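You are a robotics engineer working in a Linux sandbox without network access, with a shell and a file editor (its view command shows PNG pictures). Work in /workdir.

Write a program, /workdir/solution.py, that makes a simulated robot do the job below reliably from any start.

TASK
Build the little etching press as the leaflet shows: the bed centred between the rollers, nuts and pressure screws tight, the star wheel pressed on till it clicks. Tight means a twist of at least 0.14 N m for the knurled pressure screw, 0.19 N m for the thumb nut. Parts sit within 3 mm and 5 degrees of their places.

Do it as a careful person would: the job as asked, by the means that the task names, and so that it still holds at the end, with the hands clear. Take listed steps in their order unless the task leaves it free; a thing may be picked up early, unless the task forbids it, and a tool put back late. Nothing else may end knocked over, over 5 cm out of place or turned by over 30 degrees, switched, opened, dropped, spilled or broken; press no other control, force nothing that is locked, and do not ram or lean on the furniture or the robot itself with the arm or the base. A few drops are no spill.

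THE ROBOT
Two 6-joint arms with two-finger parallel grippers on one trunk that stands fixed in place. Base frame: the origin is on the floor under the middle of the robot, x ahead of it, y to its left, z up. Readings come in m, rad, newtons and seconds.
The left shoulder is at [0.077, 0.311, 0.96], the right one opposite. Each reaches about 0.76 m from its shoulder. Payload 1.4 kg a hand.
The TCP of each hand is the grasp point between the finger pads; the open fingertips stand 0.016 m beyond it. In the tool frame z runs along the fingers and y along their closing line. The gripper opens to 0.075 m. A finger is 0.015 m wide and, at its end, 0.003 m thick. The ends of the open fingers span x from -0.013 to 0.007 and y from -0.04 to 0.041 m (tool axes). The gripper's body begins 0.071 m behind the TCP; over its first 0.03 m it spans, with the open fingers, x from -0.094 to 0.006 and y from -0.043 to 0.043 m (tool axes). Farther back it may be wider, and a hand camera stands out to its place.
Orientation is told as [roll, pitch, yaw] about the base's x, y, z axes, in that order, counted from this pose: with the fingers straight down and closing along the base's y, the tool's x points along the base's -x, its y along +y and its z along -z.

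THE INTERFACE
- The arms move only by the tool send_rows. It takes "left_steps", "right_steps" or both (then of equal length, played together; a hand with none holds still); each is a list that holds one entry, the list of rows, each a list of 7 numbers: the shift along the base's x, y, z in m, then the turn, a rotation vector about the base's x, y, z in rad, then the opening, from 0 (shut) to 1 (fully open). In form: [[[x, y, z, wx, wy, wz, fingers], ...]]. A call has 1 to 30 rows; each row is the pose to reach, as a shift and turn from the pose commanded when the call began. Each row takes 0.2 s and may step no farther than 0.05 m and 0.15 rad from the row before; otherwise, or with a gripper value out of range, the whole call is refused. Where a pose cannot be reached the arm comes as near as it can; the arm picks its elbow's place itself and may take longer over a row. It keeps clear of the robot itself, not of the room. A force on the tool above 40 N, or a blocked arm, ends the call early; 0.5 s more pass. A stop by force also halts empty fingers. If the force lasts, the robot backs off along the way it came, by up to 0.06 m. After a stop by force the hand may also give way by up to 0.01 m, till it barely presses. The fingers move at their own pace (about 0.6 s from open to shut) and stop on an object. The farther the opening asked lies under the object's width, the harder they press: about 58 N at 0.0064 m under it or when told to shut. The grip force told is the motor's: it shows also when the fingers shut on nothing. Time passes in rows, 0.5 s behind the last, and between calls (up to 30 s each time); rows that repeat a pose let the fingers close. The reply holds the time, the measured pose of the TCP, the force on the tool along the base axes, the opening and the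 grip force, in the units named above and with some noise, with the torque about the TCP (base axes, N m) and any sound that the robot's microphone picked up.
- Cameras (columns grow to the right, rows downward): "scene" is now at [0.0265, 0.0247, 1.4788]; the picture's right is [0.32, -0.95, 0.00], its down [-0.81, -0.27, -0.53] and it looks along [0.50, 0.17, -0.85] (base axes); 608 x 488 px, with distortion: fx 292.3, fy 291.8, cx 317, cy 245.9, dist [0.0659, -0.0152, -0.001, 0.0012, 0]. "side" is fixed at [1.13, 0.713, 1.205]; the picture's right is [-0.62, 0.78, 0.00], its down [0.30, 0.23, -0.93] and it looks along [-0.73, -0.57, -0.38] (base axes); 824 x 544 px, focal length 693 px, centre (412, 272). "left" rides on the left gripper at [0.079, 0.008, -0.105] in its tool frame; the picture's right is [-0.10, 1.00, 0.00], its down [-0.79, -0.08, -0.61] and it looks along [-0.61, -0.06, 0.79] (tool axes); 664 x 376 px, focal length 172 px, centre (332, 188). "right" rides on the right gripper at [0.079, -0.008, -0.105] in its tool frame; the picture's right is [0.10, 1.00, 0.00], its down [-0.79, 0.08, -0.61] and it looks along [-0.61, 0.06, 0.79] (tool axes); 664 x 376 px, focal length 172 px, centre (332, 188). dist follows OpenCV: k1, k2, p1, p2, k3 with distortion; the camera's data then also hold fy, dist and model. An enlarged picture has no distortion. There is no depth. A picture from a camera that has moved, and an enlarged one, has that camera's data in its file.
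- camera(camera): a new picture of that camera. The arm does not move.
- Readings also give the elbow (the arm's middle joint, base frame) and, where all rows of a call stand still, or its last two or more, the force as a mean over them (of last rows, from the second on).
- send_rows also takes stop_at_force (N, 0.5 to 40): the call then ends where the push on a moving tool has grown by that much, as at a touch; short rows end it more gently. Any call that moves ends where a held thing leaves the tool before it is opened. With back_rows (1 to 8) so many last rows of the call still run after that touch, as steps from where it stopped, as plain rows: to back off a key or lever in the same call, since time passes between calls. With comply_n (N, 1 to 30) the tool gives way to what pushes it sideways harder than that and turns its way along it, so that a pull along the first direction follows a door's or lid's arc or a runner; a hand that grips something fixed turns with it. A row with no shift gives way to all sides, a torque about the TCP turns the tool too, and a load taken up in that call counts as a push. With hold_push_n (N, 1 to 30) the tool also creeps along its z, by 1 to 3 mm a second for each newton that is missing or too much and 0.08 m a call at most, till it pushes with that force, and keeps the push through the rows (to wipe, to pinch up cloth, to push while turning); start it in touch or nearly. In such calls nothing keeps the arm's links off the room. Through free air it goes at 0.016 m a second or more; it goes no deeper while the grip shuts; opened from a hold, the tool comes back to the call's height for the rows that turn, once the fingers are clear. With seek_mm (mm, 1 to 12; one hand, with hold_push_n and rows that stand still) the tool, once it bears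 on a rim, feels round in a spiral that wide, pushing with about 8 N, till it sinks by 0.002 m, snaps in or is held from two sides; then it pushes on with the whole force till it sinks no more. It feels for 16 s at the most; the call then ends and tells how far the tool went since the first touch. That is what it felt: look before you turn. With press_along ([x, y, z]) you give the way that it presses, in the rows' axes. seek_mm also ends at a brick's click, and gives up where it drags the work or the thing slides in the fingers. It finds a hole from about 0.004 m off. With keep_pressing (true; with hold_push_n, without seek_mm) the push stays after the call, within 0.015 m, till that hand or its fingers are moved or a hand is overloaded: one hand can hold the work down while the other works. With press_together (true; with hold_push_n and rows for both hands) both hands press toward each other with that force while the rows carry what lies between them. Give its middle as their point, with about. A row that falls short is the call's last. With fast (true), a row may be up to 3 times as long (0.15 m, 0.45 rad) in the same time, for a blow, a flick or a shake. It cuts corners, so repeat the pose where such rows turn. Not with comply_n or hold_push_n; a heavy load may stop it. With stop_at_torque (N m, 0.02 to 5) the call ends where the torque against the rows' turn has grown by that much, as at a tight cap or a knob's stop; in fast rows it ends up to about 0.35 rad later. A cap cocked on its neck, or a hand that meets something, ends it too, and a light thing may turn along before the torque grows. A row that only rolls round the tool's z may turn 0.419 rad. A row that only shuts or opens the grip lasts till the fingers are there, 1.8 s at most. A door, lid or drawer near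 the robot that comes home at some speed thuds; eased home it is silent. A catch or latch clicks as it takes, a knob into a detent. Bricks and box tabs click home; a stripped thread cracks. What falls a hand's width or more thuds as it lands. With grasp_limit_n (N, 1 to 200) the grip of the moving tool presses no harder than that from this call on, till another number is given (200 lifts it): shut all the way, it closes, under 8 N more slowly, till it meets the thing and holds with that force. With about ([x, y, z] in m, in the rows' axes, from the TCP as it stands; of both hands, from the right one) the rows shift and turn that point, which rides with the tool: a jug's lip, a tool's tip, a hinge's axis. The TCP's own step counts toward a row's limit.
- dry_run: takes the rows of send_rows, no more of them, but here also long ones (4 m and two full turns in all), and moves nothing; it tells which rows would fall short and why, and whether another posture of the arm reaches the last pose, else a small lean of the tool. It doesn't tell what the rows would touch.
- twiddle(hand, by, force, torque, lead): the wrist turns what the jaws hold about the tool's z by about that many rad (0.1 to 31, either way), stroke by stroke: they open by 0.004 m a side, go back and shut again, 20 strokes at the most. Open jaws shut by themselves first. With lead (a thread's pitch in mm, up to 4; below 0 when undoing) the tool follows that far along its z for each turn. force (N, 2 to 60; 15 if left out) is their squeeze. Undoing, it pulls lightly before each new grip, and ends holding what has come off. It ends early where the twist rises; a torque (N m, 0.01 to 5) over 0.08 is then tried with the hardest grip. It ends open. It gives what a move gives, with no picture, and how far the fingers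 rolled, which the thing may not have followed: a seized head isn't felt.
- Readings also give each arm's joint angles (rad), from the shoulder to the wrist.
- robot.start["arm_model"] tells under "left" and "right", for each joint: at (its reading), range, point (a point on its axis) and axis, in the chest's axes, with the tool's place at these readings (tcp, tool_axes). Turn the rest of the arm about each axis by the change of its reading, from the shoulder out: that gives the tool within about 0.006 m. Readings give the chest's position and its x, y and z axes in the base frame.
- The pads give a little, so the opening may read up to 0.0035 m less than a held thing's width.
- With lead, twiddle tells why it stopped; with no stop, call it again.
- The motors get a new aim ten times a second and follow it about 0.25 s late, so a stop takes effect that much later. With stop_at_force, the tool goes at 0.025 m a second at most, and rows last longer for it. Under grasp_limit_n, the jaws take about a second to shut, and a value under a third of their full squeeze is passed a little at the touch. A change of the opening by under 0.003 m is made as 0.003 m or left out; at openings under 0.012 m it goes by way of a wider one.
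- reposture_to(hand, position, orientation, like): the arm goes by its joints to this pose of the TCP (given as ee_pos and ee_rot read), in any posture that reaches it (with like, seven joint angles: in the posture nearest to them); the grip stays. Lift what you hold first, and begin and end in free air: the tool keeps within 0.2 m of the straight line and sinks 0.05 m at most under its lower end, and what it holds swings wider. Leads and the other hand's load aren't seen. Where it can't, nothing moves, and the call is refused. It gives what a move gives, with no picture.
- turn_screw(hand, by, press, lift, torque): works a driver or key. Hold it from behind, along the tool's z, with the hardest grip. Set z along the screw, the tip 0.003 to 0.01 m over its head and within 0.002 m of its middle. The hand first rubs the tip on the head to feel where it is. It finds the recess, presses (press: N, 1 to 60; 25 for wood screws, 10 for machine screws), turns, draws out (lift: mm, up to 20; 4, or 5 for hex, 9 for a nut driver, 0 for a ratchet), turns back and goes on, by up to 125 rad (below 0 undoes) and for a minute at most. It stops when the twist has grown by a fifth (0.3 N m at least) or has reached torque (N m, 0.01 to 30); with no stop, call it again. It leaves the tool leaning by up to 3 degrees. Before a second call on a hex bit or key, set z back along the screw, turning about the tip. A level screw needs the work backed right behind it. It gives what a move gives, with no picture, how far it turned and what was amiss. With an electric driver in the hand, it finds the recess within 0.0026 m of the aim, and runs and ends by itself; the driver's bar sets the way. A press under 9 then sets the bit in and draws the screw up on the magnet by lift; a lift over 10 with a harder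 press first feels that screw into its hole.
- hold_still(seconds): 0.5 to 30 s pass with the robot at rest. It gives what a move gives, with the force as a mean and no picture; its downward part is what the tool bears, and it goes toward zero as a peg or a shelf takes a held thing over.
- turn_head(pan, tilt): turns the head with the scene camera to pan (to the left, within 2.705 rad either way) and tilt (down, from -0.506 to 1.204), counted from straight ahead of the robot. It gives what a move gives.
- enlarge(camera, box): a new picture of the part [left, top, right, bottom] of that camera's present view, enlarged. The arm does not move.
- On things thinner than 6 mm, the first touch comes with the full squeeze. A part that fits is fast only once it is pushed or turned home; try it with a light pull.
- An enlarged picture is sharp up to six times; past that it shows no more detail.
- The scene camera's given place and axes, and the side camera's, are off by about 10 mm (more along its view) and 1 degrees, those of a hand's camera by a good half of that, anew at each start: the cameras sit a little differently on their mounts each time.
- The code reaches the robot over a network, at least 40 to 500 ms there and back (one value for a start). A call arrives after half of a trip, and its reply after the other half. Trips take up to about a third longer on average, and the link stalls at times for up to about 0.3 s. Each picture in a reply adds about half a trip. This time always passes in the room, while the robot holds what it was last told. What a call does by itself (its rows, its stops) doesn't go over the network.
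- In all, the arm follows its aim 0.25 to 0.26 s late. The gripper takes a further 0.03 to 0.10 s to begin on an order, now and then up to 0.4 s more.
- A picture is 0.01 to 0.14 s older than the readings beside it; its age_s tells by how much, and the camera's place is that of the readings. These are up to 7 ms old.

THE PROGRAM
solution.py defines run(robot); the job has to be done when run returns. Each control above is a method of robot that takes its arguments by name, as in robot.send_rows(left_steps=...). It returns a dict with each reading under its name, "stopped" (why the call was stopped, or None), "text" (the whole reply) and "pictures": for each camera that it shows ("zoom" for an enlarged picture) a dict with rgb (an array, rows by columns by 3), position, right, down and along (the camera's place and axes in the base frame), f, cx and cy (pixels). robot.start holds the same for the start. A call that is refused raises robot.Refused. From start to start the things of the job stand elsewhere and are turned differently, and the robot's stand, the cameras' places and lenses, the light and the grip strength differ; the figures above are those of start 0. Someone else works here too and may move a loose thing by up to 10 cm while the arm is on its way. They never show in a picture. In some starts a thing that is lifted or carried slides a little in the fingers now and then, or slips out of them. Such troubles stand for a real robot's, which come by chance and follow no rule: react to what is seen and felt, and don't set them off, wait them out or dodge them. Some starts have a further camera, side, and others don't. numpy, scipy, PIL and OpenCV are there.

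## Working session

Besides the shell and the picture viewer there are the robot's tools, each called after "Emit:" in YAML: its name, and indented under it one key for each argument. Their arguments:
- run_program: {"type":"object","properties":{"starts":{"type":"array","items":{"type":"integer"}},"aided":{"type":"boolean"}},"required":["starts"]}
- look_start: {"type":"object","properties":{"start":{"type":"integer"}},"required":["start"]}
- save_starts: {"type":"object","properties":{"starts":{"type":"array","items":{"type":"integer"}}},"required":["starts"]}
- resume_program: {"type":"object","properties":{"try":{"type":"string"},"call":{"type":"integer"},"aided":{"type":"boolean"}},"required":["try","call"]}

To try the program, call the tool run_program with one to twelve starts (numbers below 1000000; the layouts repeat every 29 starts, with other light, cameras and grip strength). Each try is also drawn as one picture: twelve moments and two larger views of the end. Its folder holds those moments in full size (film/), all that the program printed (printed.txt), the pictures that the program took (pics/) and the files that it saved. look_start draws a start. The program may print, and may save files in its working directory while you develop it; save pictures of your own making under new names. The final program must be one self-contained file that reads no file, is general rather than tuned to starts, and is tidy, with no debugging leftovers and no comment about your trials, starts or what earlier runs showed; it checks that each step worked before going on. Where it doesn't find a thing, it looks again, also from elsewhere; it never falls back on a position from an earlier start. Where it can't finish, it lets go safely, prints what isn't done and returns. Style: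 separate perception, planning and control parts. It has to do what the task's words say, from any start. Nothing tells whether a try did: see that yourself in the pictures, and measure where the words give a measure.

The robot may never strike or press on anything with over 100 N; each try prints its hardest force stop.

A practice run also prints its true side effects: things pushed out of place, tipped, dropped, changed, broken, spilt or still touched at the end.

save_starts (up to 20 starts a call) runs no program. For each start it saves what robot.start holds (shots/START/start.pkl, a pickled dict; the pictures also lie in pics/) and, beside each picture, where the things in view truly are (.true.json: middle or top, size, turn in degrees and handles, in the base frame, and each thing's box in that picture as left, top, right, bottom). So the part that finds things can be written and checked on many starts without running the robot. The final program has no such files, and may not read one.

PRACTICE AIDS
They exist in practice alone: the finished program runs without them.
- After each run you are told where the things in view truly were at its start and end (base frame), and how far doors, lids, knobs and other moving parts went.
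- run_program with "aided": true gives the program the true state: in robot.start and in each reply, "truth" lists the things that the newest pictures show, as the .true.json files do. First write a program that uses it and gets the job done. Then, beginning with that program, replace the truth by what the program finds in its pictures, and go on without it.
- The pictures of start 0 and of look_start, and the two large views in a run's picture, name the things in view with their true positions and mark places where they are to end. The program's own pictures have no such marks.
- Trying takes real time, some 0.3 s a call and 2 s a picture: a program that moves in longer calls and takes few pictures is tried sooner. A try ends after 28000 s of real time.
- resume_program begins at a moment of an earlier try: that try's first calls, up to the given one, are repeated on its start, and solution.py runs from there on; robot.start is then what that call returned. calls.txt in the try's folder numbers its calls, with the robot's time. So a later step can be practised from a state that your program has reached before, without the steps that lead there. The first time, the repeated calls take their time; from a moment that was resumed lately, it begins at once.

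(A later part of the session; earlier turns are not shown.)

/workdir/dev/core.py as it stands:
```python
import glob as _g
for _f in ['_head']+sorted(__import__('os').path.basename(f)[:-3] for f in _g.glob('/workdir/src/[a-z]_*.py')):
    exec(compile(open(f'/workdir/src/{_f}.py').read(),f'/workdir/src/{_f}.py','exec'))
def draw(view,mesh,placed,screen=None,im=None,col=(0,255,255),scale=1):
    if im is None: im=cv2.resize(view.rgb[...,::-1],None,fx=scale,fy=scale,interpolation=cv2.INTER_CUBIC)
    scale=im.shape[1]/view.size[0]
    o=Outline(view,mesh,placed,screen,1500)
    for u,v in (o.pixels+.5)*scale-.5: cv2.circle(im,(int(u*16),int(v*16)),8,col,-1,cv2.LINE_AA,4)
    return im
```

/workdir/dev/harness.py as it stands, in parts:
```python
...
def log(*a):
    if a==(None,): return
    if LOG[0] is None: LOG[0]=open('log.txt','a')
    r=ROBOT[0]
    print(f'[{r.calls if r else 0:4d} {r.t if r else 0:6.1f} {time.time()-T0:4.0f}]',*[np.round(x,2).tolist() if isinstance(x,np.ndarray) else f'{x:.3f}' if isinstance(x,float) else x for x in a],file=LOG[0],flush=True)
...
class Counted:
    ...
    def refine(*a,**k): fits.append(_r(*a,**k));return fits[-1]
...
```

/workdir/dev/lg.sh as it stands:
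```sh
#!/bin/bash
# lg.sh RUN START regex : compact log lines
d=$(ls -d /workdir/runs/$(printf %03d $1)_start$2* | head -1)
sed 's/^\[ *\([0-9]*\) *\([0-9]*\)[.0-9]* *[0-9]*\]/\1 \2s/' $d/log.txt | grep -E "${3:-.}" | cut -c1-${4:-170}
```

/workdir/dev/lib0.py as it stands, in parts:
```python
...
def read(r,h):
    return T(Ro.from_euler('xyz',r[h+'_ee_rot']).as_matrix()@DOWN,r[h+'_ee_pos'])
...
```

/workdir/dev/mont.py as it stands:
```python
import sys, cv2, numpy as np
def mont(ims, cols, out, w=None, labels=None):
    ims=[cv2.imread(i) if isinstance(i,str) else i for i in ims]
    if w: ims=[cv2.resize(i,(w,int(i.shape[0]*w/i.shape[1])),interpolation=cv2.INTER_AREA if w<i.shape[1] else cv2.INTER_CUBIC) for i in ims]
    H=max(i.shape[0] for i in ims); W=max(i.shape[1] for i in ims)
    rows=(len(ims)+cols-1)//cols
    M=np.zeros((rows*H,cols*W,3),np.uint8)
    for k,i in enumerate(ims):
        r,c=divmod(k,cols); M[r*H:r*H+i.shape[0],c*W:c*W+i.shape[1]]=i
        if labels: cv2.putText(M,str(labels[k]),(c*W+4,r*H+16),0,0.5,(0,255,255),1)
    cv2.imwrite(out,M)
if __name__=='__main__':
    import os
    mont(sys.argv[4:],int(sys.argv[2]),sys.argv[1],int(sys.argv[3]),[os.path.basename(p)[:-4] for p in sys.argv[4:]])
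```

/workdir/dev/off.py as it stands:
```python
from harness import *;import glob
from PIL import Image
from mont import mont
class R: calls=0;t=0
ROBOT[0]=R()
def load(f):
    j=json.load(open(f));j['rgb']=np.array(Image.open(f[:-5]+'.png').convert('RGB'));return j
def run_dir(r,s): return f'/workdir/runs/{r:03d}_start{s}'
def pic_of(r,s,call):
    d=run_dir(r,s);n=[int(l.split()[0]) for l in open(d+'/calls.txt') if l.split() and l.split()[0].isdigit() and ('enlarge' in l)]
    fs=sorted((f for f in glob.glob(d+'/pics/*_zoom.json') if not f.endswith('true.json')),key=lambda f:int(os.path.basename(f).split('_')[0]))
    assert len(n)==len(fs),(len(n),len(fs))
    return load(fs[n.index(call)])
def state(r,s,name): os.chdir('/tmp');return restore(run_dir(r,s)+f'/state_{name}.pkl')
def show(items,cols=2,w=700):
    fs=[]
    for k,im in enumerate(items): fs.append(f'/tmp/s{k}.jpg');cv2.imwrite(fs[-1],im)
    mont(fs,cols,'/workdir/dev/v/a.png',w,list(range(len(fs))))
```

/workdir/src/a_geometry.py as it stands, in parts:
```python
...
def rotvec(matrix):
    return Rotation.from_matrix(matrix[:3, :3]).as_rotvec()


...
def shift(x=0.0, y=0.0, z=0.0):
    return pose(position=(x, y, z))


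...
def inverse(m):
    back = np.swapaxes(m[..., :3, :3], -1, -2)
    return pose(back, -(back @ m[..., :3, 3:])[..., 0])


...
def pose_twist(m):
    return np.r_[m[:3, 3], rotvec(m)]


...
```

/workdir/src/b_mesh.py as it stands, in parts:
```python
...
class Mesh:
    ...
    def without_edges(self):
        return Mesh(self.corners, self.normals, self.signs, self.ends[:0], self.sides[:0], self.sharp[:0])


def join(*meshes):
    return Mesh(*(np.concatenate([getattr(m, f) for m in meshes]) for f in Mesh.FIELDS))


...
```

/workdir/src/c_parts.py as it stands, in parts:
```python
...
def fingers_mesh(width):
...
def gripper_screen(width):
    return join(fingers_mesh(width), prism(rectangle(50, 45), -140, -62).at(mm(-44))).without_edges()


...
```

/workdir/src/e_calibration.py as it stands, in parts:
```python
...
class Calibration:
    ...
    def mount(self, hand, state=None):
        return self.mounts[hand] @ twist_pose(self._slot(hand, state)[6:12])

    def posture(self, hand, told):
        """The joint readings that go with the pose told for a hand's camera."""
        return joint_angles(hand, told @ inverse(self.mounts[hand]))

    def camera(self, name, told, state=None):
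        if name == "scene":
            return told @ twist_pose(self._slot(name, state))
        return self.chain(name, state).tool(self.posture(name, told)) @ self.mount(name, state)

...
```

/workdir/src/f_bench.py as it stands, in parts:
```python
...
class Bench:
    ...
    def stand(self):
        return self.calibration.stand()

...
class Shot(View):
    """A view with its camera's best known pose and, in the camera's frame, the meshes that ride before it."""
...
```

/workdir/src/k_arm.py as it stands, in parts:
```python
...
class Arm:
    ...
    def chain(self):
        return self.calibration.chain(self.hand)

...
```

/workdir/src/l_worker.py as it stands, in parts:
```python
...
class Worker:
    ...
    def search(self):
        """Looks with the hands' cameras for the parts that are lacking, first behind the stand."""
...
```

View /workdir/dev/v/a.png

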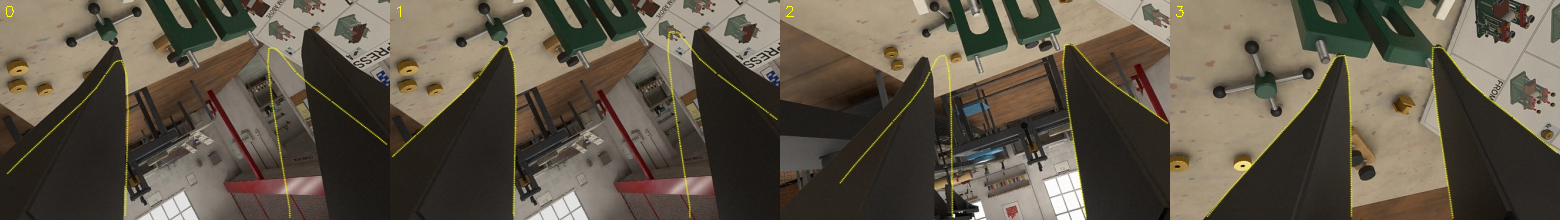

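```bash
cd /workdir/dev; cat > n4.py <<'E'
from off import *
import re
r,s,hand=int(sys.argv[1]),int(sys.argv[2]),sys.argv[3]
d=run_dir(r,s);L=open(d+'/log.txt').read().split('\n')
snaps=sorted((int(m[2]),m[1]) for l in L if (m:=re.search(r'SNAPSHOT (\d+) call (\d+)',l)))
calls=[(int(m[1]),float(m[2])) for l in L if (m:=re.match(r'\[ *(\d+).*track \d+ %s (\S+) n(\d+)'%hand,l))]
B0=state(r,s,'0');cal0=B0.worker.calibration;print('mount',(cal0.state[cal0.SLOTS[hand]]*1000).round(1))
data=[];last=None
for call,sc in calls[:int(sys.argv[4])]:
    if call<50 and (call-8)%3==(2 if hand=='left' else 0): continue
    k=[n for c,n in snaps if c<=call];B=state(r,s,k[-1] if k else '0');b=B.bench;cal=B.worker.calibration
    shot=Shot(pic_of(r,s,call),hand,cal,[gripper_screen(.04).at(inverse(cal.mount(hand)))])
    q=cal.posture(hand,shot.told)
    if last is not None and np.abs(q-last).max()<.05: continue
    last=q
    fitted=[t.kind.mesh.at(t.at) for t in b.things if t.fitted]
    placed=inverse(shot.camera)@b.stand
    mesh=join(STAND.mesh,*[t.kind.mesh.at(t.at) if t.kind is BRIDGE else t.kind.mesh.at(t.at).without_edges() for t in b.things if t.fitted and t.kind not in (NUT,SCREW)])
    gs=[placed]+[shift(z=z)@placed for z in (-.012,-.006,.006,.012)]
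    f=search(shot,mesh,gs,.01,join(*shot.near),None,5);f=refine(shot,mesh,f.placed,join(*shot.near),(3,2,1.5,1.5))
    tool=b.stand@inverse(f.placed)@inverse(cal0.mount(hand));t0=cal0.chain(hand).tool(q)
    print(call,'%.2f'%f.score,q.round(2),'base',((tool[:3,3]-t0[:3,3])*1000).round(1),(rotvec(tool[:3,:3]@t0[:3,:3].T)*1000).round(0))
    data.append((call,f.score,q,inverse(f.placed)))
pickle.dump((data,cal0.mounts[hand],cal0.state),open(f'/tmp/k_{r}_{s}_{hand}.pkl','wb'))
E
python n4.py 30 0 left 40
```

```text
mount [  6.4  -2.5  -6.5 -94.5 -10.6  17.4   2.8  -8.   -3.    6.    0.2   8.1
  -6.   -0.7   0.5   5.6  -1.7 -23. ]
11 0.80 [0.44 0.49 1.18 1.36 1.71 0.85] base [ 0.6  1.  -0.7] [-2.  3.  3.]
14 0.81 [1.02 0.23 1.61 1.31 2.3  1.9 ] base [-0.3 -0.1  0.1] [ 1. -1.  3.]
17 0.82 [ 0.91 -0.58  2.43  0.66  2.18  1.2 ] base [-0.2  0.3  0.7] [-1. -1. -5.]
20 0.80 [ 0.46 -0.22  1.95  0.91  1.58  0.02] base [-0.4 -0.5  0.6] [ 0.  0. -1.]
23 0.75 [ 0.44  0.46  1.24  1.38  1.42 -1.1 ] base [-0.5 -0.6 -0. ] [ 6. -5. -0.]
26 0.79 [-0.33 -0.03  2.06  1.06  0.67 -1.72] base [-0.2 -0.5 -0.2] [ 2. -1. -1.]
80 0.71 [ 0.56  0.07  2.31  0.09  1.77 -1.13] base [-0.4  1.   0.1] [ 7. -0.  2.]
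176 0.72 [ 0.44  0.13  2.1   0.37  1.44 -1.14] base [-1.1  0.5  0.1] [ 8. -1.  3.]
202 0.48 [ 0.63  0.29  1.63  1.26  1.51 -0.88] base [ 0.3  0.2 -0. ] [ 2. -3.  4.]
233 0.71 [ 0.43  0.45  1.51  1.04  1.4  -1.1 ] base [ 0.5  1.3 -0.2] [10. -3.  5.]
260 0.68 [0.26 0.61 1.24 1.33 1.61 0.32] base [ 2.   0.8 -0. ] [2. 0. 7.]
324 0.64 [0.35 0.1  2.   0.53 1.83 0.34] base [-0.1  0.4  2.1] [11. 11.  5.]
379 0.68 [0.57 0.51 1.35 1.03 1.82 0.58] base [-0.4 -0.5 -0.2] [ 8. -1.  4.]
405 0.70 [0.26 0.44 1.49 0.92 1.72 0.3 ] base [-1.   1.2  1.9] [5. 4. 8.]
424 0.76 [ 0.24  0.84  0.76  1.52  1.58 -0.02] base [12.2  0.9 -5.5] [-8. 12.  6.]
```

```bash
cd /workdir/dev; grep -E "^(41[3-9]|42[0-3]) " ../runs/030_start0/moves.txt | cut -c1-130; echo; ./lg.sh 30 8 | grep -B3 -m3 -E "MISHAP the (stand|thumb)" | sed 's/resid.*//'; echo; ./lg.sh 30 1 | grep -B3 -m1 -E "MISHAP the stand"| sed 's/resid.*//'; ./lg.sh 30 1 "track.*(left|right)" | awk '$6<0.62' | sed 's/resid.*//' | head
```

```text
413 l 3 0 q   263   449  1498   911  1719   354 | step     0    15     0     0     0     0 | err     1     3    -8     7     1    
416 l 15 0 q   179   643  1171  1370  1183 -1383 | step   -85   198  -326   446  -551 -1738 | err     1    -5    -1    13    15   
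417 l 1 0 q   181   644  1169  1369  1182 -1382 | step     0     0     0     0     0     0 | err     2     2    -2    -1    -1    
418 l 2 0 q   181   644  1169  1369  1181 -1383 | step     0     0     0     0     0     0 | err     1     0     0    -0    -1    
419 l 4 1 q   182   652  1071  1466  1182 -1382 | step    -0     5   -95    91    -0    -0 | err     1     2    -3     7     1    
421 l 2 0 q   182   654  1068  1466  1182 -1383 | step     0     0     0     0     0     0 | err     1     2    -2    -0     0    
422 l 5 1 q   183   668   958  1524  1183 -1381 | step    -0    17  -116    70    -0    -0 | err     1    -3     6   -12     1    
423 l 16 1 q   243   846   753  1523  1577   -19 | step    59   178  -205    35   391  1356 | err     1     0     0   -36     4   

498 799s track 170 left 0.63 n625 f186 innov [0.7, 2.0, -1.6, 1.0, -0.6, 5.5] 
499 799s close 171 left thumb nut 0.55 n269 f815 [0.1, -6.1, -2.2, -5.7, 29.6, 0.0]
499 799s colour thumb nut 0.008 [197.0, 176.0, 150.0] [166.08, 143.04, 112.32]
499 799s MISHAP the thumb nut is not on its thread
--
727 1243s   forth [0.4, -1.1, 0.3] F [-1.3, -0.8, -0.5] M [0.02, 0.01, 0.02] w 0.0245 30.000 h 4.8
728 1243s TRUTH turn [([0.544, 0.028, 0.912], 126.0, 0)] F [-1.3, -0.8, -0.5] M [0.02, 0.01, 0.02] w 0.0245 30.000
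732 1248s track 241 left 0.57 n646 f172 innov [-0.8, 0.9, -1.3, -2.3, 1.0, -0.3] 
732 1248s MISHAP the stand is not where it was
--
760 1301s   forth [0.7, 0.0, -2.2] F [-2.5, 0.1, 0.1] M [0.02, -0.1, 0.03] w 0.0245 29.600 h 4.2
761 1301s TRUTH turn [([0.542, 0.032, 0.911], 36.0, 0)] F [-2.5, 0.1, 0.1] M [0.02, -0.1, 0.03] w 0.0245 29.600
765 1307s track 248 left 0.44 n727 f172 innov [-0.6, 2.9, -1.6, -0.3, 2.1, 3.0] 
765 1307s MISHAP the stand is not where it was

511 780s close 159 right thumb nut 0.75 n320 f1026 [-1.5, -1.0, -0.2, -7.1, -1.6, 12.7]
511 780s bring ease 0.967
513 784s track 160 right 0.57 n502 f274 innov [-1.2, 2.9, 0.6, 2.4, -1.6, 8.9] 
513 784s MISHAP the stand is not where it was
513 784s track 160 right 0.57 n502 f274 innov [-1.2, 2.9, 0.6, 2.4, -1.6, 8.9] 
```

View /workdir/runs/030_start0/film.png

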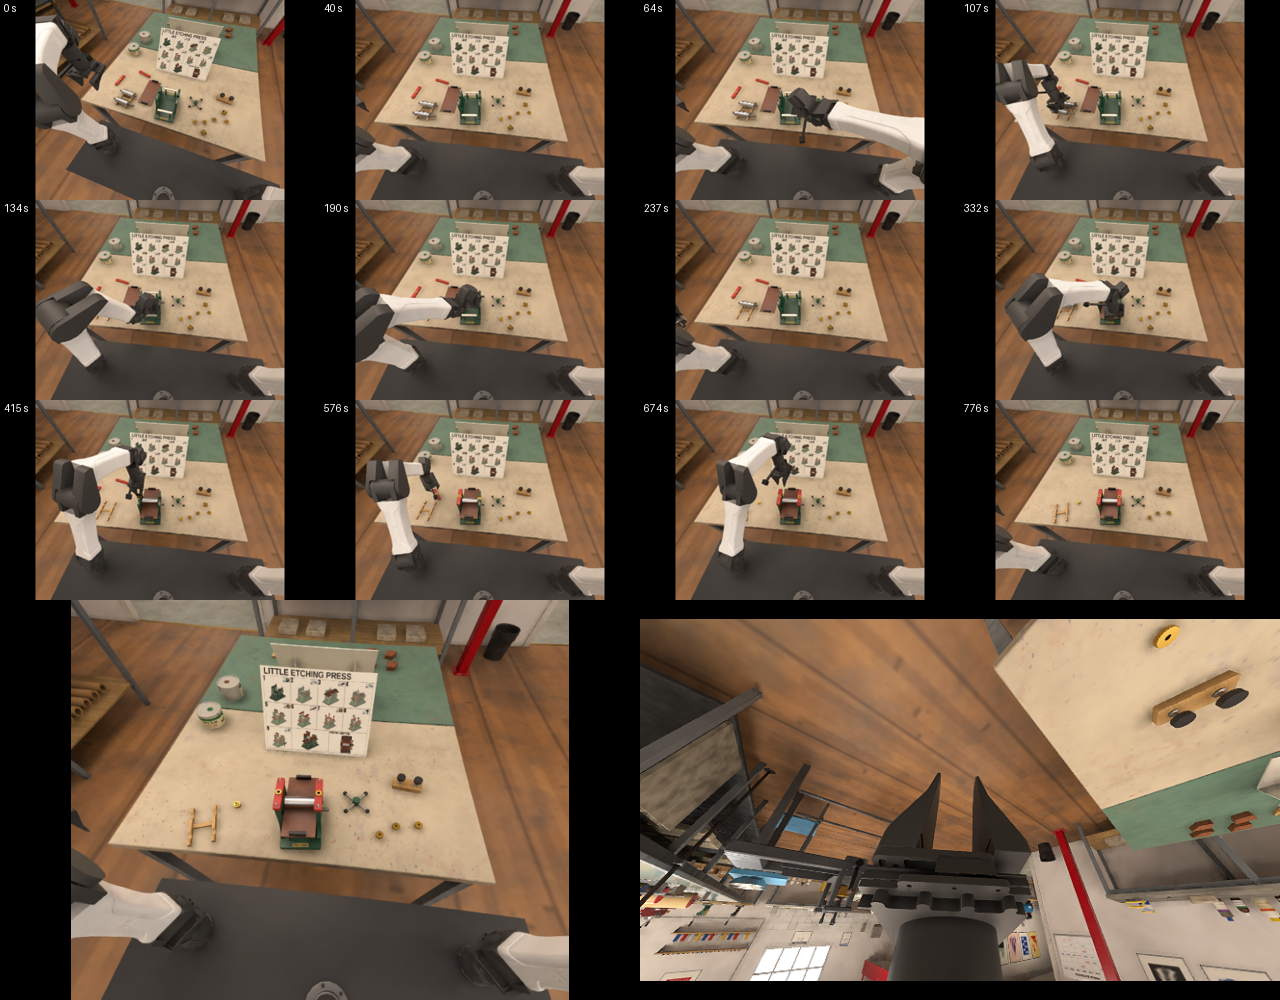

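```bash
cd /workdir/dev; cat > n5.py <<'E'
from off import *
ims=[]
for r,s,call,snap,hand in ((30,0,424,'mishap424','left'),(30,8,765,'mishap765','left'),(30,8,732,'mishap732','left'),(30,1,513,'mishap513','right')):
    B=state(r,s,snap);w=B.worker;b=w.bench;cal=w.calibration;arm=w.arms[hand]
    shot=Shot(pic_of(r,s,call),hand,cal,[gripper_screen(arm.width).at(inverse(cal.mount(hand)))])
    mesh=join(STAND.mesh,*[t.kind.mesh.at(t.at) if t.kind is BRIDGE else t.kind.mesh.at(t.at).without_edges() for t in b.things if t.fitted and t.kind not in (NUT,SCREW)])
    placed=inverse(shot.camera)@b.stand
    gs=[placed]+[shift(z=z)@placed for z in (-.012,-.006,.006,.012)]
    f=search(shot,mesh,gs,.01,join(*shot.near),None,5);f=refine(shot,mesh,f.placed,join(*shot.near),(3,2,1.5,1.5))
    tool=b.stand@inverse(f.placed)@inverse(cal.mount(hand));t0=shot.camera@inverse(cal.mount(hand))
    print(s,call,'%.2f'%f.score,arm.q.round(2),((tool[:3,3]-t0[:3,3])*1000).round(1),(rotvec(tool[:3,:3]@t0[:3,:3].T)*1000).round(0),'F',arm.force,'stand',(pose_twist(inverse(b.stand)@shot.camera@f.placed)*1000).round(1))
    im=draw(shot,mesh,f.placed,join(*shot.near));ims.append(draw(shot,fingers_mesh(arm.width),inverse(cal.mount(hand)),im=im))
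show(ims,2,700)
E
python n5.py
```

```text
0 424 0.75 [ 0.24  0.85  0.75  1.52  1.58 -0.02] [11.7  0.8 -5.8] [-11.  10.   4.] F [-2.9  0.6 -0.9] stand [ -9.7   2.1   4.6  10.  -10.8  -3.8]
8 765 0.59 [ 0.5   0.5   1.69 -0.02  1.58 -0.02] [ 2.1 -5.   1. ] [  2.  -5. -20.] F [-0.1  0.7  0.5] stand [-2.   3.6 -0.7 -2.5  4.6 20.4]
8 732 0.70 [ 0.5   0.52  1.67 -0.01  1.59 -0.01] [ 2.5 -2.3  0.5] [  2.   3. -15.] F [0.1 0.2 1.3] stand [-1.2  1.3 -0.6 -1.4 -2.8 14.6]
1 513 0.69 [ 0.51  0.67  1.3   0.29  1.45 -0.11] [ 0.4 -3.9 -0.5] [  0.   1. -17.] F [-3.  -1.9 -0.8] stand [-1.3  3.2  0.4 -0.  -1.  16.5]
```

View /workdir/dev/v/a.png

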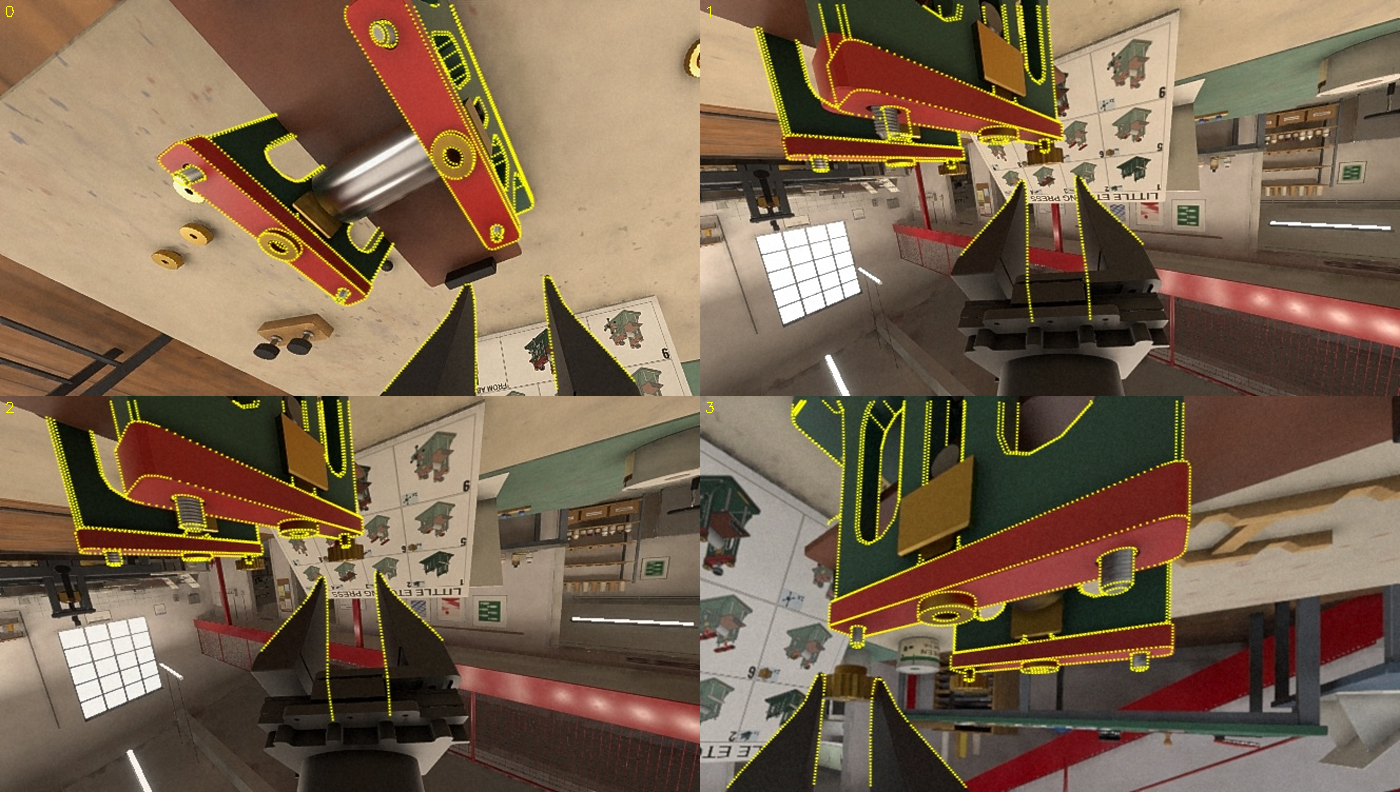

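```bash
cd /workdir; wc -l src/*.py; cat dev/harness.py
```

```text
     8 src/_head.py
   212 src/a_geometry.py
   101 src/b_mesh.py
   166 src/c_parts.py
   176 src/d_edges.py
    75 src/e_calibration.py
   117 src/f_bench.py
   229 src/g_eyes.py
   139 src/h_room.py
   245 src/i_plans.py
   143 src/k_arm.py
   261 src/l_worker.py
   157 src/m_threads.py
    72 src/n_wheel.py
   111 src/o_job.py
  2212 total
"""dev only: logging of fits, state snapshots for resume_program"""
import core,os,pickle,io,time,json,sys
from core import *
LOG=[None];N=[0];T0=time.time();ROBOT=[None]
def log(*a):
    if a==(None,): return
    if LOG[0] is None: LOG[0]=open('log.txt','a')
    r=ROBOT[0]
    print(f'[{r.calls if r else 0:4d} {r.t if r else 0:6.1f} {time.time()-T0:4.0f}]',*[np.round(x,2).tolist() if isinstance(x,np.ndarray) else f'{x:.3f}' if isinstance(x,float) else x for x in a],file=LOG[0],flush=True)
core.log=log
class Counted:
    def __init__(s,r,calls=0): s._r=r;s.calls=calls;s.t=r.start.get('time_s',0);s.start=r.start;s.Refused=r.Refused;s.truth=r.start.get('truth')
    def __getattr__(s,n):
        f=getattr(s._r,n)
        def g(**k):
            out=f(**k);s.calls+=1;s.t=out.get('time_s',s.t)
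            if out.get('truth') is not None: s.truth=out['truth']
            if out.get('stopped'): log('STOP',out['stopped'])
            for l in out.get('text','').split('\n') if n!='enlarge' else ():
                if l and not l.startswith(('left','right','time_s','chest','head pan')) and not out.get('stopped'): log('TEXT',l[:200])
            odd=[k for k in out if not k.startswith(('left','right','time_s','chest','head pan','text','pictures','stopped','truth'))]
            return out
        return g
def save(shot,mesh,placed,screen,tag,fit=None):
    os.makedirs('ov',exist_ok=True);N[0]+=1
    im=draw(shot,mesh,placed,screen);cv2.putText(im,tag,(4,im.shape[0]-8),0,.6,(255,255,255),2)
    cv2.imwrite(f'ov/{N[0]:04d}.jpg',im,[1,88]);return N[0]
_track=Eyes.track
def track(s,shot,mesh,predict,play,screen,sure=SURE):
    before=predict(s.calibration.state);f=_track(s,shot,mesh,predict,play,screen,sure)
    tag=f'{shot.name} {f.score:.2f} n{f.count} f{shot.f:.0f}'
    log('track',save(shot,mesh,f.placed,screen,tag),tag,'innov',(pose_twist(inverse(before)@f.placed)*1000).round(1),'resid',(pose_twist(inverse(predict(s.calibration.state))@f.placed)*1000).round(1));return f
Eyes.track=track
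_lying=Eyes.lying
def lying(s,shot,kind,guesses,radius,without=(),*a,**k):
    r=_lying(s,shot,kind,guesses,radius,without,*a,**k)
    if shot.f>1000 or shot.name!='scene':
        tag=f'{shot.name} {kind.name} {r.score:.2f} e{r.evidence:.0f} f{shot.f:.0f}'
        log('lying',save(shot,kind.mesh,inverse(shot.camera)@r.at,shot.screen(s.bench,kind,r.at,without),tag),tag,(r.at[:3,3]*1000).round(1),'%.1f'%(yaw_of(r.at)/DEG))
    return r
Eyes.lying=lying
KINDS={k.name:k for k in PARTS+(STAND,HOLDER,CRADLE)}
SEATS=[s for g in LEAFLET for s in g]
def snapshot(obj,name):
    if name=='mishap': name+=str(ROBOT[0].calls)
    class P(pickle.Pickler):
        def persistent_id(s,o): return 'robot' if isinstance(o,Counted) else o.name if isinstance(o,Kind) else 'seat%d'%SEATS.index(o) if isinstance(o,Seat) else None
    with open(f'state_{name}.pkl','wb') as f: P(f).dump((ROBOT[0].calls,obj))
    log('SNAPSHOT',name,'call',ROBOT[0].calls)
def restore(path):
    class U(pickle.Unpickler):
        def persistent_load(s,i): return ROBOT[0] if i=='robot' else SEATS[int(i[4:])] if i.startswith('seat') else KINDS[i]
    calls,obj=U(open(path,'rb')).load()
    if ROBOT[0]: ROBOT[0].calls=calls
    return obj
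def wrap_robot(r): ROBOT[0]=Counted(r);return ROBOT[0]
def start_number(): return int(os.getcwd().split('start')[-1].split('_')[0])
def compare(bench):
    from layouts import layout
    L=layout(start_number());S=[m for k,m in L if k is STAND][0];W=S@inverse(bench.stand)
    log('stand err',(pose_twist(inverse(S)@bench.stand)*1000).round(1))
    for k,m in L:
        c=[W@t.at for t in bench.things if t.kind is k]
        if k is STAND: continue
        if not c: log('MISSING',k.name,m[:3,3]);continue
        a=min(c,key=lambda a:norm(apply(a,k.middle)-apply(m,k.middle)));log(' ',k.name,((apply(a,k.middle)-apply(m,k.middle))*1000).round(1),'%.1f'%(wrap(yaw_of(a)-yaw_of(m),math.pi)/DEG))
_closely=Eyes.closely
def closely(s,shot,mesh,at,spread,screen,radius):
    fits=[];_r=core.refine
    def refine(*a,**k): fits.append(_r(*a,**k));return fits[-1]
    core.refine=refine
    try: r=_closely(s,shot,mesh,at,spread,screen,radius)
    finally: core.refine=_r
    f=max(fits,key=lambda f:f.score);name=[k.name for k in KINDS.values() if k.mesh is mesh]
    tag=f'{shot.name} {name[0] if name else ""} {f.score:.2f} n{f.count} f{shot.f:.0f}'
    log('close',save(shot,mesh,f.placed if r is None else inverse(shot.camera)@r,screen,tag),tag,None if r is None else (pose_twist(inverse(at)@r)*1000).round(1));return r
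Eyes.closely=closely
def resumed():
    """the snapshot named in /workdir/dev/resume.txt, if this run begins later than time 0"""
    if ROBOT[0].start.get('time_s',0)<1: return None
    path=open('/workdir/dev/resume.txt').read().strip();log('RESUME',path);return restore(path)
_follow=Arm.follow
def follow(s,postures,opening=None,lead=0.0,free=True,hold=1,**o):
    q0=s.q;r=_follow(s,postures,opening,lead,free,hold,**o);f=lambda v:' '.join('%5.0f'%x for x in v*1000)
    with open('moves.txt','a') as F: print(ROBOT[0].calls,s.hand[0],len(postures),int(free),'q',f(s.q),'| step',f(postures[-1]-q0),'| err',f(s.q-postures[-1]),'| bias',f(s.bias),'| band',f(s.band),file=F)
    return r
Arm.follow=follow

def truth(w,arm,seat,tag):
    r=ROBOT[0]
    if r.start.get('truth') is None and r.truth is None: return
    at=w.bench.stand@seat.at;w.eyes.shot_of(arm,seat.kind,at,.012)
    T=[t for t in (r.truth or []) if seat.kind.name.split()[-1] in t['name'] and norm(np.array(t['centre'])-apply(at,seat.kind.middle))<.04 and 'holder' not in t['name']]
    log('TRUTH',tag,[(t['centre'],t['yaw'],t['tilt']) for t in T],'F',arm.force,'M',arm.moment,'w %.4f'%arm.width,arm.reply[arm.hand+'_grasp_force'])
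core.truth=truth

def rel(arm,seat,turn,stand,h=0): return (pose_twist(inverse(stand@seat.at@shift(z=h))@arm.tool@arm.grip@inverse(turn))*1000).round(1)
core.rel=rel

core.snapshot=snapshot;core.compare=compare
def main(robot):
    robot=wrap_robot(robot);old=resumed()
    if old is not None:
        def init(s,r): s.__dict__.update(old.__dict__)
        core.Builder.__init__=init
    try: core.run(robot)
    except Exception:
        import traceback;log(traceback.format_exc());raise
```

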